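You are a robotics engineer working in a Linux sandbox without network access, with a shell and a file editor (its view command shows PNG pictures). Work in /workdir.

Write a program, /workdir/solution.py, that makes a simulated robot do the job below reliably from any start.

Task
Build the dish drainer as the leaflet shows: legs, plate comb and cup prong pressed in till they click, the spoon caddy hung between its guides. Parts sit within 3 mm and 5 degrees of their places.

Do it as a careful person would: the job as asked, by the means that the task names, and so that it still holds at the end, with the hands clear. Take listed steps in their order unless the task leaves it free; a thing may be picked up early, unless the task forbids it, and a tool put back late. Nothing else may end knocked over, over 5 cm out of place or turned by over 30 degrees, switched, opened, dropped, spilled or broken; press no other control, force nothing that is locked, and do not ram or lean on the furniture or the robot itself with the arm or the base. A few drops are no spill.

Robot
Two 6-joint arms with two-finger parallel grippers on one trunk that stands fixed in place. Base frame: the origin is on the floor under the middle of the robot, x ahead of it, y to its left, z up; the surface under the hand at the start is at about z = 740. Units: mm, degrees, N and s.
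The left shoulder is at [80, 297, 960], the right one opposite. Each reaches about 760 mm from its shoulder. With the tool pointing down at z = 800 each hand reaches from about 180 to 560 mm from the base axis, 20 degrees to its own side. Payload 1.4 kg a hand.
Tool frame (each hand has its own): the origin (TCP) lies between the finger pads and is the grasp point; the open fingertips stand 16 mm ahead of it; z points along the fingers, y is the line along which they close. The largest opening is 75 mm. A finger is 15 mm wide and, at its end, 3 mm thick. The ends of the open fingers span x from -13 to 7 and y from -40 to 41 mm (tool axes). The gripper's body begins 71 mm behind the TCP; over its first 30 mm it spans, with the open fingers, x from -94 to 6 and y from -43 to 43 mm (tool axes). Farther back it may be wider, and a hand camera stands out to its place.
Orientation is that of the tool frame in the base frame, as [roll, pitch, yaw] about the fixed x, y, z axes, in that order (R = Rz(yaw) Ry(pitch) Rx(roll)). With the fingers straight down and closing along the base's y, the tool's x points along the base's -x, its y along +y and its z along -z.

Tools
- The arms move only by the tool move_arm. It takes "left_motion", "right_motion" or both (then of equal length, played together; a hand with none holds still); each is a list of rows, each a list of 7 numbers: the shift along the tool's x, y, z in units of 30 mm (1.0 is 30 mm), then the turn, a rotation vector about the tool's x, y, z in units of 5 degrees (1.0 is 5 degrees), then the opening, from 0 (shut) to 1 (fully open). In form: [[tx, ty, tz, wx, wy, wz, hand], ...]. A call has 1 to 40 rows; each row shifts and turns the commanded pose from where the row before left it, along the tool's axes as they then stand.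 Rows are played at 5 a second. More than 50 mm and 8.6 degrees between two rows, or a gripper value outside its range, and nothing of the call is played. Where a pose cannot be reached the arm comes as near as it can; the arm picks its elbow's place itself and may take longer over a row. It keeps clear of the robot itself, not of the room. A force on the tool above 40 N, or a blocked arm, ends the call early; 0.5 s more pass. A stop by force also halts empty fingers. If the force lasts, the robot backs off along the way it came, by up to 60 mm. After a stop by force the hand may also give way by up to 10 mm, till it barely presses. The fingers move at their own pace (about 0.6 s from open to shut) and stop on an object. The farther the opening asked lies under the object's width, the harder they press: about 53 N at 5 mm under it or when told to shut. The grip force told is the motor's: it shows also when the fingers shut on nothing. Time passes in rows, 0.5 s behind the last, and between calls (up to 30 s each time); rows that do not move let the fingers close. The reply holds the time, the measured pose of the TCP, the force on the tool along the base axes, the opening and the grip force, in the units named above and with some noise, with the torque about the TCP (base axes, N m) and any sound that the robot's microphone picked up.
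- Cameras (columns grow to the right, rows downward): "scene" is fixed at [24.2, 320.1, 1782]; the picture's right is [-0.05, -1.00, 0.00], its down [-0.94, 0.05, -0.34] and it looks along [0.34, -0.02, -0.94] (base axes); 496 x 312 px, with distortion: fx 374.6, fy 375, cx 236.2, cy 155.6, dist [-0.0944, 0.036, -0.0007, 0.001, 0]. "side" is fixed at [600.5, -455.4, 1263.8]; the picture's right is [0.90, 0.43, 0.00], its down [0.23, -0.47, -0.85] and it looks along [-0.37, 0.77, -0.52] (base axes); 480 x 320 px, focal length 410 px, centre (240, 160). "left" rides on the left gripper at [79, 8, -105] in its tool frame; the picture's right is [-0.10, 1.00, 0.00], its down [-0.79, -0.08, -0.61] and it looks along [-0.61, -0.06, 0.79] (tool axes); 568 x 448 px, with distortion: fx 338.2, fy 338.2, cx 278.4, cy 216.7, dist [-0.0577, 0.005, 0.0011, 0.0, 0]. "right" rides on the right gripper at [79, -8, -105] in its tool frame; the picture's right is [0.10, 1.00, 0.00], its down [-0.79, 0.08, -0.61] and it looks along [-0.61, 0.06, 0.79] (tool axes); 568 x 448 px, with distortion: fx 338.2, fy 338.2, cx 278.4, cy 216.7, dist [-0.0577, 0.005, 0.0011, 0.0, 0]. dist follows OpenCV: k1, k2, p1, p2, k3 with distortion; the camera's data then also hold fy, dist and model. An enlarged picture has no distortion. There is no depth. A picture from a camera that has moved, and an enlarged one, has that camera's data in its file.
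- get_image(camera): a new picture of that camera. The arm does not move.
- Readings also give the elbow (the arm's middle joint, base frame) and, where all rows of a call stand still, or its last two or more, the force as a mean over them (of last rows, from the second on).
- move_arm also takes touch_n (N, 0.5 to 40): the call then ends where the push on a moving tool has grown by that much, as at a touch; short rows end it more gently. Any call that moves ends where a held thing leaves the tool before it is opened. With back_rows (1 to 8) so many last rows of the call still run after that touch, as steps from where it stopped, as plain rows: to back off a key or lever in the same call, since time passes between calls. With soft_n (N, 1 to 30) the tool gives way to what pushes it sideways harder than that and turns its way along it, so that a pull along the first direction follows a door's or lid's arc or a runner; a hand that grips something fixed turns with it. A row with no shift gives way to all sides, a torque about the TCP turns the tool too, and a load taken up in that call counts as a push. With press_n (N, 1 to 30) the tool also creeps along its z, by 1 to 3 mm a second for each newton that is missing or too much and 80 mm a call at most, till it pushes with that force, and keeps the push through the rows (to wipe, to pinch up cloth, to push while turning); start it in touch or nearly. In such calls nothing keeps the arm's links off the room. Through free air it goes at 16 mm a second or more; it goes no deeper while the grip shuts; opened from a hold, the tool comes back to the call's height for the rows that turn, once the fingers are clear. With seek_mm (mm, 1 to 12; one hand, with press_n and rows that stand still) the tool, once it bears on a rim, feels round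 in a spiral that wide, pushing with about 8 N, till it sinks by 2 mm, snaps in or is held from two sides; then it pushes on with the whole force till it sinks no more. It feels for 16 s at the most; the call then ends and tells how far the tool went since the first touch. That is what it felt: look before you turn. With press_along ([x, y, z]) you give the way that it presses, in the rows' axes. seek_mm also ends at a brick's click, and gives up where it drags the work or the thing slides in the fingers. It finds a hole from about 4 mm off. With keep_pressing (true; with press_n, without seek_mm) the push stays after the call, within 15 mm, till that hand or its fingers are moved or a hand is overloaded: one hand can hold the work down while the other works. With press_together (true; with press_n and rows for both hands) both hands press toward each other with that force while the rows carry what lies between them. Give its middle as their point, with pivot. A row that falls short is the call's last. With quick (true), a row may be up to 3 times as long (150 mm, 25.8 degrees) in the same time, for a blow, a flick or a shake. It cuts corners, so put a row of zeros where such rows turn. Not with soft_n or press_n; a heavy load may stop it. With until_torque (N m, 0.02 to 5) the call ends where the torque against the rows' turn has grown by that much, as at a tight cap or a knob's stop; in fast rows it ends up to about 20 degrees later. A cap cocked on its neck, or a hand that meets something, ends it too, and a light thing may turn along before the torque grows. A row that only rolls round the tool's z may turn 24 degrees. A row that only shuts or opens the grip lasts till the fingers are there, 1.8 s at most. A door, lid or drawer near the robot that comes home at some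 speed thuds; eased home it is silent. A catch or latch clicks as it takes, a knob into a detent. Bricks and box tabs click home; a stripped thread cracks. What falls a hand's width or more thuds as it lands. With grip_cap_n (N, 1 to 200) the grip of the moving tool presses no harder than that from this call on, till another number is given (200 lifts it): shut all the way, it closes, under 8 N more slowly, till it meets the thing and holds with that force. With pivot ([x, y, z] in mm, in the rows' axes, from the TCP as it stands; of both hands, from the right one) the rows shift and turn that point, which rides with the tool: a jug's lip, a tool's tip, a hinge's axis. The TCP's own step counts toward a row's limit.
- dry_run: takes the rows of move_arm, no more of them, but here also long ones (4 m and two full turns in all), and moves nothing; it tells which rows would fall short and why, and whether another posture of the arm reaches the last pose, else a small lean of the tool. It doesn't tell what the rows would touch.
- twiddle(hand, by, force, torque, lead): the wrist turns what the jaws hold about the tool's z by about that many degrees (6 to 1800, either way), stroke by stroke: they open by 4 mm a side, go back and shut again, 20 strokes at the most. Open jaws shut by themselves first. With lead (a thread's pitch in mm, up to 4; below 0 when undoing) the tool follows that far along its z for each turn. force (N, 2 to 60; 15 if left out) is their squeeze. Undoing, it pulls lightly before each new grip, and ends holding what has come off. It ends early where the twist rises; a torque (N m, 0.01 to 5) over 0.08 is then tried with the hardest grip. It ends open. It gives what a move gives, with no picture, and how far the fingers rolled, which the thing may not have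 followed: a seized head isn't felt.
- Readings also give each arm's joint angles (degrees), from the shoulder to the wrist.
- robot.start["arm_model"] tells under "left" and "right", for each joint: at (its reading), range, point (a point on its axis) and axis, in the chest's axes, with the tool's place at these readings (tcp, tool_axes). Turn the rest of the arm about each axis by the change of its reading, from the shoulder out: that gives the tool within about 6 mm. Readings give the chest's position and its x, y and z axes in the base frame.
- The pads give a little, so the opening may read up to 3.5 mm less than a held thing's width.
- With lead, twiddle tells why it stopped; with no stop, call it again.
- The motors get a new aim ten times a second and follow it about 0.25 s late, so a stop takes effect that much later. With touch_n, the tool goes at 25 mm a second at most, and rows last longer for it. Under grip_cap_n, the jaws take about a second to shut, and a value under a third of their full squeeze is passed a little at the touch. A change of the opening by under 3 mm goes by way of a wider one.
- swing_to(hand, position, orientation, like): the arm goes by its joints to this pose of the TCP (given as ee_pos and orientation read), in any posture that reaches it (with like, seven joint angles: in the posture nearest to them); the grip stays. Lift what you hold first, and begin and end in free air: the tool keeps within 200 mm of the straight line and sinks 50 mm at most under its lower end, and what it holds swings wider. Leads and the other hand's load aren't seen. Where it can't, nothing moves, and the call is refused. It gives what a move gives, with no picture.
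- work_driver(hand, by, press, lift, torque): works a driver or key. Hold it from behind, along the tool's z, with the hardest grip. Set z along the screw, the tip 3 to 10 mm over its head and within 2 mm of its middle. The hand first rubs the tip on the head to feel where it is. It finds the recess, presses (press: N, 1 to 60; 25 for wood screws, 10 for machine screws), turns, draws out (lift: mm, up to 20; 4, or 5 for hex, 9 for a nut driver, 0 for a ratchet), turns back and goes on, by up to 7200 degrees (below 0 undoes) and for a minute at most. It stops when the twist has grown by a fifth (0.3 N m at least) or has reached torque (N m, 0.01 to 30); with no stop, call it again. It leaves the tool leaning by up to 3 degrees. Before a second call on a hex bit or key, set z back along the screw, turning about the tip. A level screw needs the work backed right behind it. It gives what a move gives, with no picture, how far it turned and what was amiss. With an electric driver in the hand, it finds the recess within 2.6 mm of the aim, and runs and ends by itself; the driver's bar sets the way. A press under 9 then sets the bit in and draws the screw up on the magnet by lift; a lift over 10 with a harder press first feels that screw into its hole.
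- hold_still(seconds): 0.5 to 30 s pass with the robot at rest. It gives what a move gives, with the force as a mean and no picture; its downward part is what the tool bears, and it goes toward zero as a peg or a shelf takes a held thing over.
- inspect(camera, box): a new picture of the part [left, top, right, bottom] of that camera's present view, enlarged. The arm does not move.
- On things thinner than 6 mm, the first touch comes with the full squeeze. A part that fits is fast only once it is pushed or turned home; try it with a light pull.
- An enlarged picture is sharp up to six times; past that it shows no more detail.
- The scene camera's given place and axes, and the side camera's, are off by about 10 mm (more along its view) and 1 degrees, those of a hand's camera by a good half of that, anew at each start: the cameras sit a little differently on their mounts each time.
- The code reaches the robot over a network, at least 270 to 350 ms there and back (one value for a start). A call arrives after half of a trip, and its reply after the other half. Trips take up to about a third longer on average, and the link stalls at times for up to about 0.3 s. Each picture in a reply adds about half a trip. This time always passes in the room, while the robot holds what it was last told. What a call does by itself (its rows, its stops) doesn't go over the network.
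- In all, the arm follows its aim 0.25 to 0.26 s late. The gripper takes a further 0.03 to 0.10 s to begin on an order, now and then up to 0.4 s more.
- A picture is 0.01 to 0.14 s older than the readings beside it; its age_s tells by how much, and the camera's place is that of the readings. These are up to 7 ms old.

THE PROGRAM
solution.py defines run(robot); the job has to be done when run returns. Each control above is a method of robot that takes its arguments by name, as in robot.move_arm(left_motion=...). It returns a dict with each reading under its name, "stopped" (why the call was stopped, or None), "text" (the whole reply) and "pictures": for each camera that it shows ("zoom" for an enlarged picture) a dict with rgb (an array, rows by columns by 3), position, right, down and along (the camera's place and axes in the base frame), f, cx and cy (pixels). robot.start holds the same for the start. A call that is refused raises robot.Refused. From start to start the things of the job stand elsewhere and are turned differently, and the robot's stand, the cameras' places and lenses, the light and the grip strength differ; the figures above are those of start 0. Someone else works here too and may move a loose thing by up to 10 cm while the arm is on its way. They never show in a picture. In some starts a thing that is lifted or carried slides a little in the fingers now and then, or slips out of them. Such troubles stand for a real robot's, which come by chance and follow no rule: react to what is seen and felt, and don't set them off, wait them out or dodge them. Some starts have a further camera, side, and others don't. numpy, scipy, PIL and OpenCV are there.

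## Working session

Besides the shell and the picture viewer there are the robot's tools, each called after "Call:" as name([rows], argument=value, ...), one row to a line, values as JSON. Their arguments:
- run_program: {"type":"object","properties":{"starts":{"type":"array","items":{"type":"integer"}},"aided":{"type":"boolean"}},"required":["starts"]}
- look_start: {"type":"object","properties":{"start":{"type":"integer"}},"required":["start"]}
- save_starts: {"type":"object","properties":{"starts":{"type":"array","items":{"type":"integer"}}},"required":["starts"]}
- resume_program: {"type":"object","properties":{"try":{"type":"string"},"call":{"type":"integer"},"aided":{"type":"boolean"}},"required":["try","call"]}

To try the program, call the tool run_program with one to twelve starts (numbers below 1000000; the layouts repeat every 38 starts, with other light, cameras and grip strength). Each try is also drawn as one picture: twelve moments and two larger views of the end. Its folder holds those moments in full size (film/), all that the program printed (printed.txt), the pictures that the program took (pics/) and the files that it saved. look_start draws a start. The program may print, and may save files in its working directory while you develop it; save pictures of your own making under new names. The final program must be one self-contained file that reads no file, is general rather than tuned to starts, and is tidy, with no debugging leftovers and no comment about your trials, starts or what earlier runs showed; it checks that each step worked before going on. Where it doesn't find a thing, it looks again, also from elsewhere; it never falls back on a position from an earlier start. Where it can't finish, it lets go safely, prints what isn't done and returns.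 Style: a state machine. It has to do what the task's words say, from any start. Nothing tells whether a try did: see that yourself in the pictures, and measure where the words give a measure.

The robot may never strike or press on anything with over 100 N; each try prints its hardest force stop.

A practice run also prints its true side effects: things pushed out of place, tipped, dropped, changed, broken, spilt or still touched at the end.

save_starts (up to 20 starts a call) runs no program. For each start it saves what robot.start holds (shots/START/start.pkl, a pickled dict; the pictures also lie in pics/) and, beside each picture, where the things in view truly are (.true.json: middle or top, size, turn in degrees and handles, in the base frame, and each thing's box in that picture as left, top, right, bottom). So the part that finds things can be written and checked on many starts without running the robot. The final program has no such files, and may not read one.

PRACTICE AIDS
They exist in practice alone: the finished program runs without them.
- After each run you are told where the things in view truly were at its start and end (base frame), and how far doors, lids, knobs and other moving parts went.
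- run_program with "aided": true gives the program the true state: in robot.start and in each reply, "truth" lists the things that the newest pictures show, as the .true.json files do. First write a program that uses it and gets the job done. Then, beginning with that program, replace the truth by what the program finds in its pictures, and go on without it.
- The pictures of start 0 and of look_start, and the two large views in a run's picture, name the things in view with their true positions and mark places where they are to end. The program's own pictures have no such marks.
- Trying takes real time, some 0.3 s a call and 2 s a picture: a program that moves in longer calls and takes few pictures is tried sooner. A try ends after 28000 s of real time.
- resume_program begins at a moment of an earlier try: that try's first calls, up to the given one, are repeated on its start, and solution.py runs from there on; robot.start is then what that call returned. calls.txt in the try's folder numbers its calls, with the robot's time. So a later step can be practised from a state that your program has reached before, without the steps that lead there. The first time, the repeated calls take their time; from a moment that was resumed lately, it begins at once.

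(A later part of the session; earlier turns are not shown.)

```bash
cd /workdir; cat src/i_plan.py; sed -n 1,145p src/a_geometry.py
```

```text
# ------------------------------------------------------------------------------------------------------- planning

HOVER = 90.0    # how far over a grasp or a place the hand comes and goes

# One carry: the arm, its grasp on the part as it now stands, and where the part goes, on which support.
Carry = namedtuple('Carry', 'cost arm grasp support seat final')


def strain(joints):
    """How awkward a posture is; infinite where the arm can't take it."""
    _, _, elbow, pitch, bend, roll = np.moveaxis(joints, -1, 0)
    possible = ((joints > JOINT_LOW + 3) & (joints < JOINT_HIGH - 3)).all(-1) & (elbow > 35)
    cost = (np.maximum(55 - elbow, 0) / 15) ** 2 + (np.maximum(pitch - 72, 0) / 10) ** 2 + (bend / 30) ** 2 + (roll / 80) ** 2
    return np.where(possible, cost, np.inf)


def clearance(body, pose, cloud):
    """How far a body at this pose stays from the points and from the table."""
    points = apply(inv(pose), cloud)
    points = points[body.bounds.outside_by(points) < 40]
    return body.outside_by(points).min(initial=min(40, apply(pose, body.corners)[:, 2].min() - TABLE))


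class GraspCosts:
    """For each arm, pose of a part and grasp, the cost of having the hand there. Until an entry is checked for
    collisions it is only a lower bound."""

    def __init__(self, arms, part, poses, grasps, cloud):
        self.part, self.poses, self.grasps, self.cloud = part, np.array(poses), grasps, cloud
        self.holds = part.kind.turns @ np.array([grasp.pose for grasp in grasps])[:, None]
        self.tools = self.poses[:, None, None] @ self.holds
        self.options = np.array([strain(arm.joints_for(self.tools))
                                 + 0.1 * strain(arm.joints_for(shift(z=60) @ self.tools)) for arm in arms])
        self.options += np.array([grasp.cost for grasp in grasps])[:, None] / 2
        self.costs, self.checked = self.options.min(-1), set()

    def turn(self, entry):
        return self.options[entry].argmin()

    def holds_up(self, entry):
        """Makes the cost of an entry (arm, pose, grasp) exact; False if that raised it."""
        before = self.costs[entry]
        cloud = np.vstack([self.cloud, apply(self.poses[entry[1]], self.part.shape.cloud)])
        while (option := (*entry, self.turn(entry))) not in self.checked and np.isfinite(self.options[option]):
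            self.checked.add(option)
            gap = clearance(gripper_body(self.grasps[entry[2]].opening), self.tools[option[1:]], cloud)
            self.options[option] += (max(7 - gap, 0) / 2.5) ** 2 if gap > 0.5 else np.inf
        self.costs[entry] = self.options[entry].min()
        return self.costs[entry] == before

    def grasp(self, entry):
        return self.grasps[entry[2]]._replace(pose=self.holds[entry[2], self.turn(entry)])


class Planner:
    RELAY = 8.0     # the cost of putting a part down on the way
    CELL = 2        # mm in the map of the table

    def __init__(self, scene):
        self.scene = scene
        self.table = np.zeros(ground_grid(self.CELL).shape[:2], np.uint8)   # where there is known to be table

    def cloud(self, without=None):
        return np.vstack([np.zeros((0, 3))] + [apply(thing.pose(), thing.shape.cloud) for thing in self.scene.things
                                               if thing.found and thing is not without])

    def cells(self, points):
        return (np.clip(points[..., :2], AREA[0], AREA[1] - self.CELL) - AREA[0]) / self.CELL

    def map_table(self, camera, view):
        """The table lies under and between the things, and goes on as far as the picture shows the same colour."""
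        cloud, between = self.cloud(), np.zeros_like(self.table)
        cv2.fillConvexPoly(between, cv2.convexHull(self.cells(cloud[cloud[:, 2] < TABLE + 3]).astype(np.int32)), 1)
        points = apply(inv(camera.pose()), ground_grid(self.CELL) + (0, 0, TABLE))
        log = np.log(sample(view.smooth, view.project(points)) + 4)
        tint = cv2.blur(np.dstack([log[..., ::2] - log[..., 1:2], log[..., 1] / 5]), (3, 3))
        bare = (between > 0) & ~np.any([thing.covers(ground_grid(self.CELL)) for thing in self.scene.large], axis=0)
        alike = (norm(tint - np.median(tint[bare], axis=0)) < 0.11) & view.shows(points)
        _, regions = cv2.connectedComponents(cv2.morphologyEx(alike | between, cv2.MORPH_OPEN, np.ones((7, 7))))
        whole = cv2.morphologyEx(np.uint8(regions == np.median(regions[between > 0])), cv2.MORPH_CLOSE, np.ones((25, 25)),
                                 borderValue=0)
        self.table = cv2.erode(whole, np.ones((15, 15))) | between

    def over_table(self, point):
        return sample(self.table, self.cells(point[:2] + 50 * np.array(QUADRANTS))).all()

    def spots(self, part, rests, step):
        """Free places (support, seat) on the table, the tray or the pan; those nearest to both arms."""
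        free, grid = self.table.copy(), ground_grid(step).reshape(-1, 3)
        free[tuple(self.cells(self.cloud(part)).astype(int).T[::-1])] = 0
        room = cv2.distanceTransform(free, cv2.DIST_L2, 5) * self.CELL
        grid, poses = grid[sample(room, self.cells(grid)) > 12], []
        for rest in rests:
            for yaw in yaws_of(part.kind, rest, 30):
                pose = resting(part.shape, rest, 0, 0, TABLE, yaw)
                outline = np.unique(apply(pose, part.shape.cloud) * (1, 1, 0) // 4, axis=0) * 4 + 2
                poses += [shift(*point) @ pose for point in grid[sample(room, self.cells(grid[:, None] + outline)).min(1) > 9]]
        poses.sort(key=lambda pose: sum(norm(pose[:3, 3] - arm_base(hand)) for hand in SIDE))
        places = []
        for pose in poses[:1200]:
            support = next((thing for thing in (self.scene.tray, self.scene.pan) if thing.covers(pose[:3, 3])), None)
            places.append((support, inv(support.pose()) @ shift(z=4) @ pose if support else pose))
        return places

    def stops(self, part):
        """The places where a part can be left standing; a leg needs a socket for that."""
        return self.scene.free_seats(part) if part.name == 'leg' else self.spots(part, part.kind.rests[:1], 15)

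    def costs(self, part, places, arms, grasps):
        return GraspCosts(arms, part, [pose_on(*place) for place in places], grasps, self.cloud(part))

    def surcharge(self, part, support, seat):
        """How awkward this place makes the later steps."""
        if part is not self.scene.basket:
            return 0.0
        return sum(min(self.costs(later, [(support, seat @ BASKET_PLACES[later.name])], self.scene.arms,
                                  later.kind.grasps).costs.min(), 40) for later in self.scene.inserts)

    def next_carry(self, part, goals):
        """The first carry of the cheapest way to one of the goals, or None. It thinks of putting the part down on the
        way, and of rarer grasps, only where it sees no good way without."""
        grasps = part.kind.grasps
        best = self.cheapest(part, goals, [], grasps)
        if best is None or best.cost > 1.6 * self.RELAY:
            best = self.cheapest(part, goals, self.stops(part), grasps)
        if best is None:
            lying = self.spots(part, part.kind.rests[1:], 40)
            best = self.cheapest(part, goals, self.stops(part) + lying, grasps + part.kind.rescues)
        return best

    def cheapest(self, part, goals, stops, grasps):
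        """Finds the cost still to go from each place, backward from the goals; then checks the best way for
        collisions, and does that over till the best way holds up."""
        arms, places = self.scene.arms, goals + stops
        table = self.costs(part, places, arms, grasps)
        if part.parent in arms:
            first_arms, pick = [part.parent], None
            width = round(part.parent.width)
            drop = self.costs(part, places, first_arms, [Grasp(inv(part.local), width, min(width + 14, 75), 0)])
        else:
            first_arms, pick, drop = arms, self.costs(part, [(None, part.pose())], arms, grasps), table
        ends = [self.surcharge(part, *goal) for goal in goals]
        ends = np.r_[ends - np.min(ends), np.full(len(stops), np.inf)]
        while True:
            to_go = [ends]
            for _ in range(3 * bool(stops)):
                onward = (table.costs + to_go[-1][:, None]).min(1, keepdims=True)
                to_go.append(np.where(np.isfinite(ends), ends, self.RELAY + (table.costs + onward).min((0, 2))))
            total = drop.costs + to_go.pop()[:, None] + (pick.costs if pick else 0)
            arm, place, grasp = entry = np.unravel_index(total.argmin(), total.shape)
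            if np.isinf(total[entry]):
                return None
            checks = [(drop, entry)] + [(pick, (arm, 0, grasp))] * bool(pick)
            support, seat = places[place]
            carry = (Carry(total[entry], first_arms[arm], pick.grasp((arm, 0, grasp)), support, seat, place < len(goals)) if pick else
                     Carry(total[entry], first_arms[arm], drop.grasps[0], support, seat @ part.kind.turns[drop.turn(entry)], place < len(goals)))
            while place >= len(goals):
                total = table.costs[:, place:place + 1] + table.costs + to_go.pop()[:, None]
                arm, later, grasp = np.unravel_index(total.argmin(), total.shape)
                checks += [(table, (arm, place, grasp)), (table, (arm, later, grasp))]
                place = later
            if all([costs.holds_up(entry) for costs, entry in checks]):
                return carry

    def route(self, arm, goal):
        """Joint angles to pass on the way to the goal, so that the hand and its load keep clear of the things."""
        cloud, start = self.cloud(arm.held), arm.joints
        bodies = [(gripper_body(round(max(arm.width, arm.opening))), np.eye(4))]
        if arm.held:
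            bodies.append((Body([arm.held.shape.bounds]), arm.held.local))

        def gap_at(joints):
            tool = shift(*arm.errors[:3]) @ tool_pose(arm.hand, joints + arm.joint_errors(arm.causes))
            return min(clearance(body, tool @ local, cloud) for body, local in bodies)

        wanted, best = min(28, 0.8 * gap_at(start), 0.8 * gap_at(goal)), None
        for shoulder, elbow in ((0, 0), (5, 0), (10, 4), (16, 6), (20, 20), (28, 15), (35, 35)):
            lift = np.array([0, -shoulder, elbow, 0, 0, 0])
            corners = np.clip([start, start + lift, goal + lift, goal], JOINT_LOW + 1, JOINT_HIGH - 1)
            path = np.vstack([np.linspace(a, b, int(abs(b - a).max() / 3) + 2)[1:] for a, b in zip(corners, corners[1:])])
            gap = min(map(gap_at, path))
            if best is None or gap > best[0] + 1:
                best = gap, path
            if gap >= wanted:
                break
        return best[1]
"""Builds the dish drainer: legs into the pan, basket onto the legs, then plate comb, cup prong and spoon caddy.

Things are found by colour and located by fitting their edges in the pictures. One Kalman filter holds their poses
together with the errors of the arms and cameras. The state machine at the end of the file does the job.
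Units: mm, degrees, N. A pose is a 4x4 matrix; a "move" is a shift and a rotation vector, six numbers.
"""
import itertools
from collections import Counter, namedtuple
from contextlib import suppress
from functools import lru_cache
from operator import itemgetter

import cv2
import numpy as np
from scipy import ndimage
from scipy.linalg import block_diag
from scipy.spatial import ConvexHull
from scipy.spatial.transform import Rotation

TABLE = 740.0
AREA = np.array([[150, -560], [1000, 900]])     # the corners of the ground on which things are sought


# ---------------------------------------------------------------------------------------------------------- poses

def rot(axis, degrees):
    """A turn about a coordinate axis (0, 1 or 2)."""
    c, s = np.cos(np.radians(degrees)), np.sin(np.radians(degrees))
    i, j = (axis + 1) % 3, (axis + 2) % 3
    pose = np.eye(4)
    pose[i, i], pose[i, j], pose[j, i], pose[j, j] = c, -s, s, c
    return pose


def shift(x=0.0, y=0.0, z=0.0):
    pose = np.eye(4)
    pose[:3, 3] = x, y, z
    return pose


def inv(pose):
    back = np.eye(4)
    back[:3, :3] = pose[:3, :3].T
    back[:3, 3] = -pose[:3, :3].T @ pose[:3, 3]
    return back


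def apply(pose, points):
    return np.asarray(points, float) @ pose[:3, :3].T + pose[:3, 3]


def to_move(pose):
    return np.r_[pose[:3, 3], Rotation.from_matrix(pose[:3, :3]).as_rotvec(degrees=True)]


def from_move(move):
    pose = shift(*move[:3])
    pose[:3, :3] = Rotation.from_rotvec(move[3:], degrees=True).as_matrix()
    return pose


def adjoint(pose):
    """Turns a small move given in the pose's own frame into the same move in its parent's frame."""
    turn = pose[:3, :3]
    x, y, z = np.radians(pose[:3, 3])
    out = np.zeros((6, 6))
    out[:3, :3] = out[3:, 3:] = turn
    out[:3, 3:] = np.array([[0, -z, y], [z, 0, -x], [-y, x, 0]]) @ turn
    return out


def norm(vectors):
    return np.linalg.norm(vectors, axis=-1)


def tilt_of(pose):
    return np.degrees(np.arccos(np.clip(pose[2, 2], -1, 1)))


def ground_grid(step):
    return np.stack(np.meshgrid(*(np.arange(*ends, step) for ends in AREA.T), [0.0]), -1)[:, :, 0]


def pointing_down(x, y, z, heading=0.0, lean=0.0):
    """A tool pose whose camera faces the heading; the fingertips lean out that way."""
    return shift(x, y, z) @ rot(2, heading) @ rot(1, 180 - lean)


# ----------------------------------------------------------------------------------------------------- kinematics

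SIDE = {'left': 1, 'right': -1}
JOINT_AXES = (2, 1, 1, 1, 2, 0)
JOINT_LOW = np.array([-148.0, -88, 2, -88, -88, -118])
JOINT_HIGH = np.array([148.0, 118, 175, 88, 88, 118])
LINK_STEPS = ((0, 0, 0), (20, 0, 0), (0, 0, 264), (245, 0, 60), (74, 0, 0), (0, 0, 0))
LINK_MASSES = ((1.4, (0, 0, 132)), (1.0, (125, 0, 55)), (0.45, (65, 0, 55)), (0.4, (0, 0, 0)), (0.7, (75, 0, 0)))
TOOL_IN_WRIST = shift(166.3, 0, -44) @ rot(1, 90)


def arm_base(hand):
    return np.array([60.0, 300 * SIDE[hand], 960])


def link_frames(hand, joints):
    """The frames of the six links, then the tool's."""
    frames = [shift(*arm_base(hand))]
    for step, axis, angle in zip(LINK_STEPS, JOINT_AXES, joints - np.array([0, 0, 90, 0, 0, 0])):
        frames.append(frames[-1] @ shift(*step) @ rot(axis, angle))
    return frames[1:] + [frames[-1] @ TOOL_IN_WRIST]


def tool_pose(hand, joints):
    return link_frames(hand, joints)[-1]


def solve_joints(hand, poses):
    """Joint angles for one tool pose or an array of them; NaN where the arm is too short."""
    wrist = poses @ inv(TOOL_IN_WRIST)
    x, y, z = np.moveaxis(wrist[..., :3, 3] - arm_base(hand), -1, 0)
    yaw = np.arctan2(y, x)
    c, s = np.cos(yaw)[..., None], np.sin(yaw)[..., None]
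    outward, sideways = c * wrist[..., 0, :3] + s * wrist[..., 1, :3], c * wrist[..., 1, :3] - s * wrist[..., 0, :3]
    pitch = np.arctan2(-wrist[..., 2, 0], outward[..., 0])
    reach, rise = np.hypot(x, y) - 20 - 74 * np.cos(pitch), z + 74 * np.sin(pitch)
    upper, lower = 264.0, np.hypot(245, 60)
    cos_fold = (reach ** 2 + rise ** 2 - upper ** 2 - lower ** 2) / (2 * upper * lower)
    fold = np.arccos(np.where(abs(cos_fold) <= 1, cos_fold, np.nan))
    shoulder = np.arctan2(reach, rise) - np.arctan2(lower * np.sin(fold), upper + lower * cos_fold)
    elbow = fold + np.arctan2(60, 245)
    return np.degrees(np.stack([yaw, shoulder, elbow, pitch - shoulder - elbow + np.pi / 2,
                                np.arcsin(np.clip(sideways[..., 0], -1, 1)),
                                np.arctan2(-sideways[..., 2], sideways[..., 1])], -1))


def joint_torques(frames, point, force):
    """The torques (N m) of a force at a point about the joints of the given links."""
    axes = np.array([frame[:3, axis] for frame, axis in zip(frames, JOINT_AXES)])
    levers = point - np.array(frames)[:len(axes), :3, 3]
    return np.pad((axes * np.cross(levers, force)).sum(1) / 1000, (0, 6 - len(axes)))


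def weight_torques(hand, joints):
    frames = link_frames(hand, joints)
    return sum(joint_torques(frames[:link + 1], apply(frames[link], centre), (0, 0, -9.81 * mass))
               for link, (mass, centre) in enumerate(LINK_MASSES, 1))
```

Call:
run_program(starts=[50,51,52,53,54,55,56,57,58,59,60,61], aided=true)

```text
start 50: the program ran to its end; ended at 742 s after 488 calls; force stops 0; side effects: none; picture: runs/018_start50/film.png
truly, at the start (base frame, mm): drainer drip pan middle [515.0, 173.0, 751.0], turned -159.0 degrees; drainer basket middle [647.0, 488.0, 772.0], turned 176.0 degrees; spoon caddy middle [502.0, -226.0, 782.0], turned -89.0 degrees; drainer leg middle [465.0, -77.0, 784.0], turned 91.0 degrees; drainer leg middle [466.0, -137.0, 784.0], turned 91.0 degrees; drainer leg middle [525.0, -76.0, 784.0], turned 91.0 degrees; drainer leg middle [526.0, -136.0, 784.0], turned 91.0 degrees; plate comb middle [601.0, -125.0, 771.0], turned -122.0 degrees; cup prong middle [618.0, -229.0, 787.0], turned 91.0 degrees; yellow parts tray middle [546.0, -156.0, 750.0], turned -89.0 degrees
truly, at the end (base frame, mm): drainer drip pan middle [524.0, 178.0, 751.0], turned -160.0 degrees; drainer basket middle [525.0, 178.0, 844.0], turned -159.0 degrees; spoon caddy middle [430.0, 262.0, 835.0], turned -159.0 degrees; drainer leg middle [607.0, 284.0, 787.0], turned 140.0 degrees; drainer leg middle [656.0, 153.0, 787.0], turned 125.0 degrees; drainer leg middle [392.0, 204.0, 787.0], turned 126.0 degrees; drainer leg middle [441.0, 73.0, 787.0], turned 111.0 degrees; plate comb middle [571.0, 196.0, 844.0], turned 21.0 degrees; cup prong middle [454.0, 152.0, 860.0], turned 112.0 degrees
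The dish drainer is built.
 leg:l(1)*8 leg:l(2)*8 leg:r(2)*12 leg:r(1)*12 bas:l(1) com:r_ com:l(-0)*4*8 pro:r(5)*12 cad:r_ cad:l(15)(2) | wall 704 cpu 46

start 51: the program ran to its end; ended at 676 s after 430 calls; force stops 0; side effects: none; picture: runs/018_start51/film.png
truly, at the start (base frame, mm): drainer drip pan middle [460.0, 111.0, 751.0], turned -95.0 degrees; drainer basket middle [461.0, 508.0, 772.0], turned -17.0 degrees; spoon caddy middle [468.0, -265.0, 782.0], turned -88.0 degrees; drainer leg middle [429.0, -117.0, 784.0], turned 92.0 degrees; drainer leg middle [431.0, -177.0, 784.0], turned 92.0 degrees; drainer leg middle [489.0, -115.0, 784.0], turned 92.0 degrees; drainer leg middle [491.0, -175.0, 784.0], turned 92.0 degrees; plate comb middle [580.0, -147.0, 771.0], turned -88.0 degrees; cup prong middle [584.0, -267.0, 787.0], turned 92.0 degrees; yellow parts tray middle [512.0, -194.0, 750.0], turned -88.0 degrees
truly, at the end (base frame, mm): drainer drip pan middle [463.0, 110.0, 751.0], turned -95.0 degrees; drainer basket middle [464.0, 110.0, 844.0], turned -95.0 degrees; spoon caddy middle [348.0, 60.0, 835.0], turned -95.0 degrees; drainer leg middle [544.0, 218.0, 787.0], turned 130.0 degrees; drainer leg middle [522.0, -11.0, 787.0], turned 100.0 degrees; drainer leg middle [404.0, 231.0, 787.0], turned 131.0 degrees; drainer leg middle [383.0, 2.0, 787.0], turned 115.0 degrees; plate comb middle [468.0, 160.0, 844.0], turned -95.0 degrees; cup prong middle [457.0, 35.0, 860.0], turned 132.0 degrees
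The dish drainer is built.
 leg:l(1)*8 leg:l(1)*12 leg:r(2)*12 leg:r(2)*12 bas:l(2) com:r_ com:l(0)*4*8 pro:r(5)*12 cad:r(14)(1) | wall 654 cpu 41

start 52: the program ran to its end; ended at 637 s after 399 calls; force stops 0; side effects: none; picture: runs/018_start52/film.png
truly, at the start (base frame, mm): drainer drip pan middle [437.0, 177.0, 751.0], turned -172.0 degrees; drainer basket middle [449.0, 550.0, 772.0], turned -82.0 degrees; spoon caddy middle [409.0, -204.0, 782.0], turned -96.0 degrees; drainer leg middle [391.0, -51.0, 784.0], turned 84.0 degrees; drainer leg middle [385.0, -111.0, 784.0], turned 84.0 degrees; drainer leg middle [451.0, -58.0, 784.0], turned 84.0 degrees; drainer leg middle [444.0, -117.0, 784.0], turned 84.0 degrees; plate comb middle [537.0, -102.0, 771.0], turned -96.0 degrees; cup prong middle [545.0, -202.0, 787.0], turned 72.0 degrees; yellow parts tray middle [462.0, -139.0, 750.0], turned -96.0 degrees
truly, at the end (base frame, mm): drainer drip pan middle [437.0, 174.0, 751.0], turned -171.0 degrees; drainer basket middle [437.0, 173.0, 844.0], turned -171.0 degrees; spoon caddy middle [361.0, 274.0, 835.0], turned -171.0 degrees; drainer leg middle [540.0, 261.0, 787.0], turned 114.0 degrees; drainer leg middle [562.0, 123.0, 787.0], turned 114.0 degrees; drainer leg middle [312.0, 225.0, 787.0], turned 115.0 degrees; drainer leg middle [334.0, 87.0, 787.0], turned 114.0 degrees; plate comb middle [486.0, 181.0, 844.0], turned -171.0 degrees; cup prong middle [363.0, 162.0, 861.0], turned 111.0 degrees
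The dish drainer is built.
 leg:l(1)*12 leg:l(1)*8 leg:l(1)*12 leg:r(1)*12 bas:l(1) com:l(0)*4*8 pro:r(7)*12 cad:l(15)(3) | wall 623 cpu 36

start 53: the program ran to its end; ended at 732 s after 452 calls; force stops 0; side effects: none; picture: runs/018_start53/film.png
truly, at the start (base frame, mm): drainer drip pan middle [456.0, 202.0, 751.0], turned 73.0 degrees; drainer basket middle [428.0, 557.0, 772.0], turned 79.0 degrees; spoon caddy middle [454.0, -205.0, 782.0], turned -83.0 degrees; drainer leg middle [402.0, -60.0, 784.0], turned 97.0 degrees; drainer leg middle [410.0, -120.0, 784.0], turned 97.0 degrees; drainer leg middle [462.0, -53.0, 784.0], turned 97.0 degrees; drainer leg middle [469.0, -112.0, 784.0], turned 97.0 degrees; plate comb middle [555.0, -77.0, 771.0], turned -83.0 degrees; cup prong middle [584.0, -176.0, 787.0], turned 22.0 degrees; yellow parts tray middle [491.0, -130.0, 750.0], turned -83.0 degrees
truly, at the end (base frame, mm): drainer drip pan middle [457.0, 202.0, 751.0], turned 73.0 degrees; drainer basket middle [458.0, 201.0, 844.0], turned 73.0 degrees; spoon caddy middle [581.0, 227.0, 835.0], turned 73.0 degrees; drainer leg middle [557.0, 291.0, 787.0], turned 148.0 degrees; drainer leg middle [490.0, 71.0, 787.0], turned 118.0 degrees; drainer leg middle [423.0, 332.0, 787.0], turned 148.0 degrees; drainer leg middle [357.0, 112.0, 787.0], turned 133.0 degrees; plate comb middle [443.0, 154.0, 844.0], turned -107.0 degrees; cup prong middle [479.0, 273.0, 860.0], turned 97.0 degrees
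The dish drainer is built.
 leg:l(1)*12 leg:l(2)*12 leg:l(2)*12 leg:r(2)*12 bas:l(1) com:r(0)*4*8 pro:r_ pro:l(4)*12 cad:r_ cad:l(14)(0) | wall 694 cpu 45

start 54: the program ran to its end; ended at 677 s after 434 calls; force stops 0; side effects: none; picture: runs/018_start54/film.png
truly, at the start (base frame, mm): drainer drip pan middle [409.0, 160.0, 751.0], turned -165.0 degrees; drainer basket middle [440.0, 578.0, 772.0], turned -51.0 degrees; spoon caddy middle [407.0, -216.0, 782.0], turned -125.0 degrees; drainer leg middle [358.0, -65.0, 784.0], turned 91.0 degrees; drainer leg middle [359.0, -125.0, 784.0], turned 91.0 degrees; drainer leg middle [418.0, -63.0, 784.0], turned 91.0 degrees; drainer leg middle [419.0, -123.0, 784.0], turned 91.0 degrees; plate comb middle [509.0, -97.0, 771.0], turned -89.0 degrees; cup prong middle [511.0, -217.0, 787.0], turned 91.0 degrees; yellow parts tray middle [440.0, -143.0, 750.0], turned -89.0 degrees
truly, at the end (base frame, mm): drainer drip pan middle [408.0, 160.0, 751.0], turned -165.0 degrees; drainer basket middle [408.0, 159.0, 844.0], turned -164.0 degrees; spoon caddy middle [320.0, 250.0, 835.0], turned -164.0 degrees; drainer leg middle [501.0, 258.0, 787.0], turned 150.0 degrees; drainer leg middle [279.0, 197.0, 787.0], turned 121.0 degrees; drainer leg middle [538.0, 123.0, 787.0], turned 121.0 degrees; drainer leg middle [316.0, 62.0, 787.0], turned 120.0 degrees; plate comb middle [456.0, 173.0, 844.0], turned 16.0 degrees; cup prong middle [336.0, 140.0, 861.0], turned 137.0 degrees
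grip: the fingers shut to 57.1 mm on the caddy
The dish drainer is built.
 leg:l(1)*8 leg:l(12)(-0)*8 leg:l(2)*15 leg:r(2)*12 bas:l(1) com:l(-0)*4*8 pro:r(5)*12 cad:r! cad:l(15)(1) | wall 682 cpu 82

start 55: the program ran to its end; ended at 1088 s after 848 calls; force stops 0; side effects: drainer leg3 is still touched; picture: runs/018_start55/film.png
truly, at the start (base frame, mm): drainer drip pan middle [367.0, 231.0, 751.0], turned -174.0 degrees; drainer basket middle [391.0, 596.0, 772.0], turned 128.0 degrees; spoon caddy middle [335.0, -133.0, 782.0], turned -93.0 degrees; drainer leg middle [309.0, 18.0, 784.0], turned 87.0 degrees; drainer leg middle [306.0, -42.0, 784.0], turned 87.0 degrees; drainer leg middle [369.0, 15.0, 784.0], turned 87.0 degrees; drainer leg middle [366.0, -45.0, 784.0], turned 87.0 degrees; plate comb middle [457.0, -25.0, 771.0], turned -93.0 degrees; cup prong middle [466.0, -160.0, 787.0], turned 166.0 degrees; yellow parts tray middle [385.0, -66.0, 750.0], turned -93.0 degrees; drainer leaflet middle [666.0, 325.0, 873.0], turned -89.0 degrees
truly, at the end (base frame, mm): drainer drip pan middle [367.0, 231.0, 751.0], turned -174.0 degrees; drainer basket middle [391.0, 596.0, 772.0], turned 128.0 degrees; spoon caddy middle [335.0, -133.0, 782.0], turned -93.0 degrees; drainer leg middle [474.0, 313.0, 787.0], turned 112.0 degrees; drainer leg middle [489.0, 174.0, 787.0], turned 141.0 degrees; drainer leg middle [123.0, 178.0, 865.0], turned 14.0 degrees; drainer leg middle [366.0, -45.0, 784.0], turned 87.0 degrees; plate comb middle [457.0, -25.0, 771.0], turned -93.0 degrees; cup prong middle [466.0, -160.0, 787.0], turned 166.0 degrees; yellow parts tray middle [385.0, -66.0, 750.0], turned -93.0 degrees
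seat: the leg does not go in
seat: the leg is not in the hand as it should be
carry: the leg is not in the hand as it should be
carry: the leg is not in the hand as it should be
carry: the leg is not in the hand as it should be
carry: the leg is not in the hand as it should be
carry: the leg is not in the hand as it should be
carry: the leg is not in the hand as it should be
carry: the leg is not in the hand as it should be
carry: the leg is not in the hand as it should be
carry: the leg is not in the hand as it should be
carry: the leg is not in the hand as it should be
carry: the leg is not in the hand as it should be
carry: the leg is not in the hand as it should be
carry: the leg is not in the hand as it should be
carry: the leg is not in the hand as it should be
Not fitted: leg, leg, basket, comb, prong, caddy
 leg:l(0)*12 leg:l(1)*12 leg:l(86)(98)(98)(99)(124)(250)(196)(244)(231)(251)!(126)(109)(151)(282)!!!!!!!!!!!!!! | wall 1041 cpu 48

start 56: the program ran to its end; ended at 854 s after 543 calls; force stops 0; side effects: none; picture: runs/018_start56/film.png
truly, at the start (base frame, mm): drainer drip pan middle [533.0, 177.0, 751.0], turned 171.0 degrees; drainer basket middle [557.0, 577.0, 772.0], turned 104.0 degrees; spoon caddy middle [522.0, -274.0, 782.0], turned 15.0 degrees; drainer leg middle [478.0, -113.0, 784.0], turned 94.0 degrees; drainer leg middle [482.0, -173.0, 784.0], turned 94.0 degrees; drainer leg middle [538.0, -109.0, 784.0], turned 94.0 degrees; drainer leg middle [542.0, -169.0, 784.0], turned 94.0 degrees; plate comb middle [630.0, -138.0, 771.0], turned -86.0 degrees; cup prong middle [623.0, -248.0, 787.0], turned -141.0 degrees; yellow parts tray middle [563.0, -187.0, 750.0], turned -86.0 degrees
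truly, at the end (base frame, mm): drainer drip pan middle [548.0, 176.0, 751.0], turned 169.0 degrees; drainer basket middle [548.0, 176.0, 844.0], turned -11.0 degrees; spoon caddy middle [588.0, 55.0, 835.0], turned -11.0 degrees; drainer leg middle [674.0, 223.0, 787.0], turned 124.0 degrees; drainer leg middle [447.0, 265.0, 787.0], turned 139.0 degrees; drainer leg middle [648.0, 86.0, 787.0], turned 109.0 degrees; plate comb middle [499.0, 185.0, 844.0], turned -10.0 degrees; cup prong middle [622.0, 162.0, 860.0], turned -78.0 degrees
truly, parts that move: cake box inner wall turns from 90 (shut) to 0 (open) degrees: -0 at the start, -0 to -0 on the way, -0 at the end; cake box front wall turns from 90 (shut) to 0 (open) degrees: -0 at the start, -0 to -0 on the way, -0 at the end
grip: the basket is not in the hand as it should be
The dish drainer is built.
 leg:l(12)(1)*8 leg:l(2)*8 leg:l(1)*12 leg:r(5)*8 bas:l! bas:l(2) com:r_ com:l(-0)*4*8 pro:r_ pro:l(4)*12 cad:r_ cad:l(15)(1) | wall 788 cpu 50

start 57: the program ran to its end; ended at 583 s after 406 calls; force stops 0; side effects: none; picture: runs/018_start57/film.png
truly, at the start (base frame, mm): drainer drip pan middle [486.0, 262.0, 751.0], turned -172.0 degrees; drainer basket middle [492.0, 586.0, 772.0], turned -119.0 degrees; spoon caddy middle [439.0, -99.0, 782.0], turned -112.0 degrees; drainer leg middle [423.0, 31.0, 784.0], turned 89.0 degrees; drainer leg middle [422.0, -29.0, 784.0], turned 89.0 degrees; drainer leg middle [483.0, 30.0, 784.0], turned 89.0 degrees; drainer leg middle [482.0, -30.0, 784.0], turned 89.0 degrees; plate comb middle [572.0, -7.0, 771.0], turned -91.0 degrees; cup prong middle [561.0, -112.0, 787.0], turned 65.0 degrees; yellow parts tray middle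 [501.0, -50.0, 750.0], turned -91.0 degrees; drainer leaflet middle [764.0, 223.0, 873.0], turned -88.0 degrees
truly, at the end (base frame, mm): drainer drip pan middle [491.0, 262.0, 751.0], turned -172.0 degrees; drainer basket middle [491.0, 262.0, 844.0], turned -172.0 degrees; spoon caddy middle [416.0, 364.0, 835.0], turned -172.0 degrees; drainer leg middle [596.0, 347.0, 787.0], turned 113.0 degrees; drainer leg middle [614.0, 208.0, 787.0], turned 142.0 degrees; drainer leg middle [368.0, 316.0, 787.0], turned 113.0 degrees; drainer leg middle [386.0, 177.0, 787.0], turned 113.0 degrees; plate comb middle [541.0, 268.0, 844.0], turned -172.0 degrees; cup prong middle [417.0, 252.0, 861.0], turned 102.0 degrees
The dish drainer is built.
 leg:l(1)*12 leg:l(1)*12 leg:l(1)*12 leg:l(1)*12 bas:l(0) com:l(-0)*4*8 pro:l(5)*12 cad:l(14)(7)(15)(1) | wall 608 cpu 37

start 58: the program ran to its end; ended at 1014 s after 579 calls; force stops 0; side effects: none; picture: runs/018_start58/film.png
truly, at the start (base frame, mm): drainer drip pan middle [412.0, 269.0, 751.0], turned -93.0 degrees; drainer basket middle [360.0, 621.0, 772.0], turned 62.0 degrees; spoon caddy middle [342.0, -118.0, 782.0], turned -90.0 degrees; drainer leg middle [307.0, 32.0, 784.0], turned 90.0 degrees; drainer leg middle [308.0, -28.0, 784.0], turned 90.0 degrees; drainer leg middle [367.0, 32.0, 784.0], turned 90.0 degrees; drainer leg middle [368.0, -28.0, 784.0], turned 90.0 degrees; plate comb middle [457.0, -3.0, 771.0], turned -90.0 degrees; cup prong middle [458.0, -123.0, 787.0], turned 90.0 degrees; yellow parts tray middle [388.0, -48.0, 750.0], turned -90.0 degrees
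truly, at the end (base frame, mm): drainer drip pan middle [412.0, 269.0, 751.0], turned -93.0 degrees; drainer basket middle [413.0, 269.0, 844.0], turned -93.0 degrees; spoon caddy middle [299.0, 216.0, 835.0], turned -93.0 degrees; drainer leg middle [489.0, 380.0, 787.0], turned 161.0 degrees; drainer leg middle [476.0, 151.0, 787.0], turned 102.0 degrees; drainer leg middle [349.0, 388.0, 787.0], turned 132.0 degrees; drainer leg middle [336.0, 159.0, 787.0], turned 102.0 degrees; plate comb middle [416.0, 319.0, 844.0], turned 87.0 degrees; cup prong middle [409.0, 195.0, 860.0], turned 117.0 degrees
grip: the fingers shut to 56.6 mm on the caddy
grip: the fingers shut to 56.4 mm on the caddy
grip: the fingers shut to 56.4 mm on the caddy
grip: the fingers shut to 56.4 mm on the caddy
grip: the fingers shut to 56.4 mm on the caddy
grip: the fingers shut to 56.5 mm on the caddy
grip: the fingers shut to 56.3 mm on the caddy
grip: the fingers shut to 55.9 mm on the caddy
The dish drainer is built.
 leg:l(-0)*12 leg:l(0)*8 leg:l(14)(1)*12 leg:l(1)*12 bas:l(0) com:l(0)*4*8 pro:l(6)*12 cad:r! cad:r! cad:r! cad:r! cad:r! cad:r! cad:r! cad:r! cad:r_ cad:l(14)(1) | wall 896 cpu 90

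start 59: the program ran to its end; ended at 694 s after 449 calls; force stops 0; side effects: none; picture: runs/018_start59/film.png
truly, at the start (base frame, mm): drainer drip pan middle [406.0, 260.0, 751.0], turned 103.0 degrees; drainer basket middle [450.0, 654.0, 772.0], turned -159.0 degrees; spoon caddy middle [403.0, -166.0, 782.0], turned -98.0 degrees; drainer leg middle [391.0, -12.0, 784.0], turned 82.0 degrees; drainer leg middle [382.0, -72.0, 784.0], turned 82.0 degrees; drainer leg middle [451.0, -21.0, 784.0], turned 82.0 degrees; drainer leg middle [442.0, -81.0, 784.0], turned 82.0 degrees; plate comb middle [535.0, -69.0, 771.0], turned -98.0 degrees; cup prong middle [502.0, -194.0, 787.0], turned 2.0 degrees; yellow parts tray middle [459.0, -103.0, 750.0], turned -98.0 degrees; drainer leaflet middle [725.0, 238.0, 873.0], turned -90.0 degrees
truly, at the end (base frame, mm): drainer drip pan middle [412.0, 260.0, 751.0], turned 103.0 degrees; drainer basket middle [412.0, 261.0, 844.0], turned 103.0 degrees; spoon caddy middle [507.0, 344.0, 835.0], turned 103.0 degrees; drainer leg middle [455.0, 388.0, 787.0], turned 118.0 degrees; drainer leg middle [318.0, 357.0, 787.0], turned 133.0 degrees; drainer leg middle [506.0, 164.0, 787.0], turned 104.0 degrees; drainer leg middle [370.0, 133.0, 787.0], turned 103.0 degrees; plate comb middle [423.0, 212.0, 844.0], turned -77.0 degrees; cup prong middle [392.0, 333.0, 862.0], turned 44.0 degrees
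seat: the basket is not where it was
The dish drainer is built.
 leg:l(-0)*12 leg:l(1)*8 leg:l(1)*12 leg:r(1)*12 bas:l(2) com:l(0)*4*8 pro:l(5) cad:r_ cad:l!(15)(0) | wall 696 cpu 40

start 60: the program ran to its end; ended at 662 s after 436 calls; force stops 0; side effects: none; picture: runs/018_start60/film.png
truly, at the start (base frame, mm): drainer drip pan middle [371.0, 229.0, 751.0], turned 168.0 degrees; drainer basket middle [367.0, 570.0, 772.0], turned 157.0 degrees; spoon caddy middle [375.0, -227.0, 782.0], turned -36.0 degrees; drainer leg middle [314.0, -101.0, 784.0], turned 95.0 degrees; drainer leg middle [319.0, -160.0, 784.0], turned 95.0 degrees; drainer leg middle [374.0, -96.0, 784.0], turned 95.0 degrees; drainer leg middle [379.0, -155.0, 784.0], turned 95.0 degrees; plate comb middle [466.0, -123.0, 771.0], turned -85.0 degrees; cup prong middle [483.0, -224.0, 787.0], turned -121.0 degrees; yellow parts tray middle [401.0, -174.0, 750.0], turned -85.0 degrees
truly, at the end (base frame, mm): drainer drip pan middle [372.0, 229.0, 751.0], turned 168.0 degrees; drainer basket middle [372.0, 229.0, 844.0], turned 168.0 degrees; spoon caddy middle [337.0, 350.0, 835.0], turned 168.0 degrees; drainer leg middle [498.0, 275.0, 787.0], turned 153.0 degrees; drainer leg middle [470.0, 137.0, 787.0], turned 123.0 degrees; drainer leg middle [273.0, 321.0, 787.0], turned 153.0 degrees; drainer leg middle [245.0, 184.0, 787.0], turned 108.0 degrees; plate comb middle [420.0, 219.0, 844.0], turned -12.0 degrees; cup prong middle [298.0, 245.0, 860.0], turned -103.0 degrees
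The dish drainer is built.
 leg:l(1)*12 leg:l(0)*4*8 leg:l(1)*12 leg:r(2)*12 bas:l(0) com:l(0)*4*8 pro:r(5)*12 cad:r_ cad:l(15)(2) | wall 650 cpu 40

start 61: the program ran to its end; ended at 646 s after 444 calls; force stops 0; side effects: none; picture: runs/018_start61/film.png
truly, at the start (base frame, mm): drainer drip pan middle [436.0, 112.0, 751.0], turned -21.0 degrees; drainer basket middle [403.0, 429.0, 772.0], turned 157.0 degrees; spoon caddy middle [411.0, -239.0, 782.0], turned 90.0 degrees; drainer leg middle [375.0, -103.0, 784.0], turned 88.0 degrees; drainer leg middle [372.0, -163.0, 784.0], turned 88.0 degrees; drainer leg middle [435.0, -106.0, 784.0], turned 88.0 degrees; drainer leg middle [432.0, -165.0, 784.0], turned 88.0 degrees; plate comb middle [523.0, -144.0, 771.0], turned -92.0 degrees; cup prong middle [518.0, -264.0, 787.0], turned 88.0 degrees; yellow parts tray middle [451.0, -186.0, 750.0], turned -92.0 degrees
truly, at the end (base frame, mm): drainer drip pan middle [436.0, 113.0, 751.0], turned -21.0 degrees; drainer basket middle [436.0, 112.0, 844.0], turned 159.0 degrees; spoon caddy middle [420.0, 238.0, 835.0], turned 159.0 degrees; drainer leg middle [568.0, 137.0, 787.0], turned 115.0 degrees; drainer leg middle [519.0, 6.0, 787.0], turned 99.0 degrees; drainer leg middle [353.0, 219.0, 787.0], turned 115.0 degrees; drainer leg middle [303.0, 88.0, 787.0], turned 99.0 degrees; plate comb middle [483.0, 95.0, 844.0], turned -21.0 degrees; cup prong middle [366.0, 139.0, 861.0], turned 142.0 degrees
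The dish drainer is built.
 leg:l(0)*12 leg:l(1)*8 leg:r(1)*12 leg:r(1)*12 bas:l(0) com:r(0)*4*8 pro:r(5)*12 cad:r_ cad:l(15)(0) | wall 634 cpu 44
```

```bash
cd /workdir/dev; cat lg.py | head -30; cat sg.sh; grep -n "STATE\|PLAN\|SETBACK" ../runs/018_start55/log.txt | sed -n 18,40p
```

```text
"""lg.py run from_call to_call [names regex] [n]  compact log"""
import sys,re,glob
d='/tmp/'+sys.argv[1] if sys.argv[1][:2]=='ev' else glob.glob('/workdir/runs/'+sys.argv[1])[0];a,b=int(sys.argv[2]),int(sys.argv[3]);nm=sys.argv[4] if len(sys.argv)>4 else 'XXX'
for l in open(d+'/log.txt'):
    m=re.match(r'\[(\d+)\]',l)
    if m and not a<=int(m[1])<=b: continue
    if ' nudge ' in l and 'n' not in sys.argv[5:]: continue
    if (' see ' in l or ' rate ' in l) and not re.search(nm,l): continue
    print(re.sub(r' +',' ',l.replace('[0. 0. 0. 0. 0. 0.]','').replace('[ ','[').replace(' ]',']')).rstrip()[:170])
#!/bin/bash
# sg.sh run "state part" nth before after regex [n]
n=$(grep "STATE $2" /workdir/runs/$1/log.txt | sed -n "$3p" | tr -d '[' | cut -d']' -f1); python /workdir/dev/lg.py $1 $((n-$4)) $((n+$5)) "$6" $7
215:[87] PLAN leg left 0.13 lean 10.0 [-0.7 -0.3 44.3] w 17 True [490.7 200.2 746.4]
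221:[89] STATE seat leg t=158
266:[121] STATE press leg t=192
271:[124] STATE release leg t=198
280:[128] STATE choose leg t=205
281:[128] PLAN leg left 0.03 lean 10.0 [ 0.  0. 46.] w 19 True [246.  313.2 748.1]
282:[128] STATE approach leg t=205
307:[139] STATE grip leg t=220
316:[142] STATE carry leg t=225
317:[142] PLAN leg left 0.12 lean 9.85 [-0.5 -0.8 45.4] w 17 True [245.7 312.6 748.3]
323:[144] STATE seat leg t=230
900:[546] SETBACK the leg does not go in
901:[546] STATE recover leg t=695
902:[546] STATE survey leg t=695
911:[554] STATE search leg t=696
912:[554] STATE choose leg t=696
913:[554] PLAN leg left 0.13 lean 9.94 [-0.6 -0.7 45.4] w 17 True [245.8 311.4 749.4]
914:[554] STATE carry leg t=696
915:[554] PLAN leg left 0.13 lean 9.94 [-0.6 -0.7 45.4] w 17 True [245.8 311.4 749.4]
920:[556] STATE seat leg t=706
1093:[711] SETBACK the leg is not in the hand as it should be
1094:[711] STATE recover leg t=926
1095:[711] STATE survey leg t=926
```

```bash
cd /workdir/dev; grep -n "STATE seat prong" ../runs/018_start59/log.txt; awk '/STATE seat prong/,/STATE choose prong/' ../runs/018_start59/log.txt | grep -v "nudge\|see .* \(tray\|pan\|comb\|caddy\)" | cut -c1-200
```

```text
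604:[317] STATE seat prong t=491
[317] STATE seat prong t=491
[319]    see left prong* ok 0.73/95 0.73/95 [ 0. -0. -0. -0.  0. -0.] T [-4.3  9.   0.9]
[319]    see left basket ok 0.57/522 0.58/522 [ 0.8 -0.9  0.6 -0.2 -0.1  0. ] T [-6.6  7.  -0.3]
[321]    see left prong* ok 0.74/96 0.75/96 [0. 0. 0. 0. 0. 0.] T [-5.3  7.6 -0.8]
[321]    see left basket ok 0.55/480 0.55/480 [-0.4  0.7 -0.6  0.1 -0.  -0.1] T [-6.7  6.9 -0.4]
[325]   lower True 1.5 miss [ 1.7  0.5 -0.3] max 1.78 rot [ 0.1 -0.8 -0. ] F [-0.6  0.1  0.8] h 17.34
[326]    see left prong* ok 0.74/79 0.74/79 [0. 0. 0. 0. 0. 0.] T [-4.9  7.9 -0.4]
[326]    see left basket ok 0.58/383 0.60/382 [ 0.4 -0.1  0.  -0.1 -0.   0. ] T [-6.8  7.  -0.4]
[333]   lower True 0.6 miss [-0.4  0.5 -0.8] max 0.64 rot [-0.   0.5  0.1] F [0.5 0.4 1.5] h 11.29
[339]   lower False None miss [-14.1  -0.8  -8.6] max 14.13 rot [-0.5  4.   0.1] F [-3.8  0.6  7.1] h 4.64
[340]    see left prong* ok 0.61/31 0.62/30 [0. 0. 0. 0. 0. 0.] T [-4.8  6.8 -0.3]
[340]    see left basket ok 0.41/146 0.40/148 [-1.9  2.1 -0.3  0.2  0.   0. ] T [-18.3   4.7  -0.3]
[340] STATE press prong t=516
[341]   push 4 miss [-1.4 -1.9 -5.1] F [2.5 1.1 1.1] 
[342]   push 8 miss [-1.4 -1.6 -5.2] F [1.3 0.7 4.9] 
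[343]   push 12 miss [-0.5 -1.7 -3.2] F [0.6 0.3 9.5] 
[344]   push 15 miss [-0.6 -1.  -3.3] F [ 1.5  0.2 10.5] 
[345]   EXTRA {'stopped': 'stopped in row 2 (left hand): the arm was blocked; the commanded pose is now the measured one'}
[345] SETBACK stopped in row 2 (left hand): the arm was blocked; the commanded pose is now the measured one
[346]   EXTRA {'stopped': 'stopped in row 5 (left hand): the arm was blocked; the commanded pose is now the measured one', 'heard': 'snap'}
[346] SETBACK stopped in row 5 (left hand): the arm was blocked; the commanded pose is now the measured one
[346] STATE release prong t=527
[346]   height 0.55
[347]   push 1 miss [ 1.4 -0.2  0.8] F [ 1.4 -0.1  2. ] snap
[348]   width 29.2 [ 0.1 -0.   0.8]
[350]    see left basket ok 0.60/356 0.63/360 [-0.3 -1.8 -0.2 -0.  -0.1  0. ] T [-10.1   5.2  -0.2]
[350]    see left prong ok 0.75/39 [-0.5  0.1 -0.5  0.  -0.5  0.1] T [-4.3  6.1 -2. ]
[350] STATE choose prong t=533
```

```bash
cd /workdir/dev; python lg.py 018_start55 140 175 'leg\*|pan' n | head -60
```

```text
[140] width 17.3 [0.7 -0.2 2.1]
[142] see left leg* ok 0.62/65 0.62/65 [0.2 0.8 0.2 0.1 0. -0.] T [2.4 25.3 0.9]
[142] see left pan ok 0.53/69 0.53/69 [-0.2 -0.6 -0.3 -0. 0. 0.] T [0.9 25.1 -0.8]
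[142] STATE carry leg t=225
[142] PLAN leg left 0.12 lean 9.85 [-0.5 -0.8 45.4] w 17 True [245.7 312.6 748.3]
[144] see left leg* ok 0.60/64 0.59/65 [0.1 -0. 0. -0. -0.1 -0.] T [2.7 25.3 1.6]
[144] see left pan ok 0.67/388 0.68/388 [1. -0.1 1.1 -0.1 -0. 0.1] T [1.1 25.1 -0.7]
[144] STATE seat leg t=230
[146] see left leg* ok 0.58/64 0.60/65 [0. -0. 0. -0. -0. -0.] T [1.8 24.4 3.2]
[146] see left pan ok 0.66/387 0.67/387 [-0.3 -0.3 1.7 -0. 0.2 -0.1] T [1.4 24.3 -0.5]
[148] see left leg* ok 0.60/64 0.58/64 T [2.4 24.5 1.8]
[148] see left pan ok 0.67/387 0.68/388 [-0.2 -0.2 0.2 -0. 0.1 -0.] T [1.3 24.1 -0.5]
[149] nudge [-0.9 -0.5 -3.5 -0. 0.2 0.3] went [-0.1 0.1 -0.1] F [0.4 -0.6 -0.4]
[150] nudge [-0.8 -0.5 -3.5 -0. 0.2 0.3] went [-0. 0. 0.] F [0. 0.4 0.2]
[151] nudge [-0.8 -0.6 -3.5 -0. 0.2 0.3] went [-0.1 -0. 0.] F [-0.4 -0.9 1.]
[151] lower False 1.5 miss [-1.4 -1. -64.2] max 1.68 rot [-0. 0.9 0.5] F [-0.4 -0.9 1.] h 86.21
[152] see left leg* ok 0.70/22 0.70/22 T [2.3 24.8 1.3]
[152] see left pan ok 0.60/142 0.61/143 [0.2 0.3 0. 0. -0. 0.] T [1.4 24.1 -0.5]
[153] nudge [-0.7 -0.4 -3.5 -0. 0.2 0.3] went [-0.1 0. -0.1] F [-0.1 -0.5 0.9]
[154] nudge [-0.6 -0.4 -3.5 -0. 0.2 0.3] went [-0.1 -0. 0.] F [0. 0. 0.4]
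[155] nudge [-0.5 -0.4 -3.5 -0. 0.2 0.3] went [-0. -0.1 -0.1] F [0.3 0.1 0.4]
[155] lower False 0.6 miss [-0.9 -0.6 -70.5] max 1.1 rot [-0. 0.8 0.5] F [0.3 0.1 0.4] h 86.02
[156] nudge [0. 0. -3.5 0. 0. 0.] went [-0.2 0. -0.] F [-0.4 -0.2 0.7]
[157] nudge [0. 0. -3.5 0. 0. 0.] went [-0.1 0. -0.1] F [0.4 0.7 0.4]
[158] nudge [0. 0. -3.5 0. 0. 0.] went [-0.2 0. -0.] F [0.5 -0.1 -0.3]
[158] lower False None miss [-0.5 -0.6 -89.9] max 0.83 rot [-0. 0.8 0.5] F [0.5 -0.1 -0.3] h 85.88
[159] see left leg* ok 0.59/64 0.59/64 T [1.5 24.5 1.]
[159] see left pan ok 0.68/388 0.68/388 [-0.7 -0.3 0.1 -0. 0.1 -0.] T [1. 24. -0.5]
[162] see left leg* ok 0.59/64 0.58/64 T [1.5 24.8 0.2]
[162] see left pan ok 0.68/383 0.69/383 [-0.5 -0.5 -0.3 -0.1 0.1 -0.] T [1.1 24. -0.4]
[163] nudge [-9. -1.6 -3.5 -0. 0.5 1.1] went [-9.2 -1.5 -3.6] F [0.9 -0.2 1.2]
[164] nudge [-4. -0.8 -3.5 0. 0.3 0.6] went [-7.1 -0.2 -2.9] F [0.4 0.5 0.5]
[165] nudge [-0.1 -0.7 -3.5 0. 0.3 0.2] went [-0.5 0.1 -1.3] F [0.3 0.8 1.4]
[166] nudge [0.2 -0.7 -3.5 -0. 0.2 0.1] went [-1.5 -1.3 -2.9] F [0.4 0.1 0.5]
[167] nudge [1.1 -0. -3.5 -0. 0.2 0.1] went [-0.6 0.3 -2.2] F [0.7 0.4 0.6]
[168] nudge [1.4 -0.2 -3.5 -0. 0.2 0.1] went [1. -0.1 -0.8] F [-0.1 1. 0.]
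[169] nudge [0.8 -0.2 -3.5 -0. 0.2 0.] went [0. 0.1 -0.1] F [0.5 -0.8 0.4]
[170] nudge [0.8 -0.2 -3.5 -0. 0.2 0.] went [0. 0. 0.] F [0.4 0.8 -0.4]
[170] lower False 1.5 miss [ 1.5 -0.4 -76.6] max 1.53 rot [-0.2 0.9 0.1] F [0.4 0.8 -0.4] h 98.59
[171] see left pan ok 0.64/141 0.64/142 [0.4 0.5 0.1 0.1 -0.1 0.] T [1.5 24. -0.4]
[172] nudge [1. -0. -3.5 -0. 0.2 0.] went [-0.1 0. -0.1] F [0.5 -0.1 1.3]
[173] nudge [1. -0.1 -3.5 -0. 0.2 0.] went [0. 0. 0.] F [0. 0.4 0.2]
[174] nudge [1. -0.1 -3.5 -0. 0.2 0.] went [-0.1 0. 0.] F [-0.5 0.2 0.2]
[174] lower False 0.6 miss [ 1.9 -0.2 -83.1] max 1.88 rot [-0.1 0.9 0.1] F [-0.5 0.2 0.2] h 98.58
[175] nudge [0. 0. -3.5 0. 0. 0.] went [-0. 0. -0.1] F [0.6 -1.1 -0.6]
```

```bash
cd /workdir/dev; python lg.py 018_start59 326 341 'XX' n
```

```text
[327] nudge [0.9 0.4 -3.5 0. -0.2 0.] went [5.7 1.1 -0.3] F [-0.3 0. 0.3]
[328] nudge [-2.3 -0.2 0. 0. -0. -0.] went [-1.3 0.7 -1.1] F [1.9 -1.1 -0.9]
[329] nudge [-1.5 -0.6 0. 0. -0. -0.] went [-1.2 -0.4 -0.8] F [2.9 -0.5 0.1]
[330] nudge [-0.9 -0.4 -2.8 0. -0.1 -0.] went [-1.6 -0.2 -2.] F [1.2 0.6 0.1]
[331] nudge [-0. -0.3 -1.7 0. -0. -0.] went [1.3 0. 0.2] F [1. 0. 1.5]
[332] nudge [-0.8 -0.3 -1.8 -0. 0.1 -0.1] went [-0.4 0.1 -1.] F [0.4 -0.1 0.3]
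[333] nudge [-0.5 -0.3 -1.1 -0. 0.1 -0.] went [-0.6 -1.1 -1.1] F [0.5 0.4 1.5]
[333] lower True 0.6 miss [-0.4 0.5 -0.8] max 0.64 rot [-0. 0.5 0.1] F [0.5 0.4 1.5] h 11.29
[334] nudge [0. 0. -3.5 0. 0. 0.] went [0.1 0.4 -3.] F [-0.3 0.7 1.8]
[335] nudge [0. 0. -3.5 0. 0. 0.] went [0.2 0. -2.] F [-1.6 -0.2 3.8]
[336] nudge [0. 0. -3.5 0. 0. 0.] went [2.2 0.3 -0.4] F [-2.1 0.4 4.1]
[337] nudge [0. 0. -3.5 0. 0. 0.] went [3.5 0.2 -0.4] F [-2.3 0.3 4.3]
[338] nudge [0. 0. -3.5 0. 0. 0.] went [3.7 0.6 -0.5] F [-1.3 0.1 4.5]
[339] nudge [0. 0. -3.5 0. 0. 0.] went [4.1 -0.2 -0.3] F [-3.8 0.6 7.1]
[339] lower False None miss [-14.1 -0.8 -8.6] max 14.13 rot [-0.5 4. 0.1] F [-3.8 0.6 7.1] h 4.64
[340] STATE press prong t=516
[341] push 4 miss [-1.4 -1.9 -5.1] F [2.5 1.1 1.1]
```

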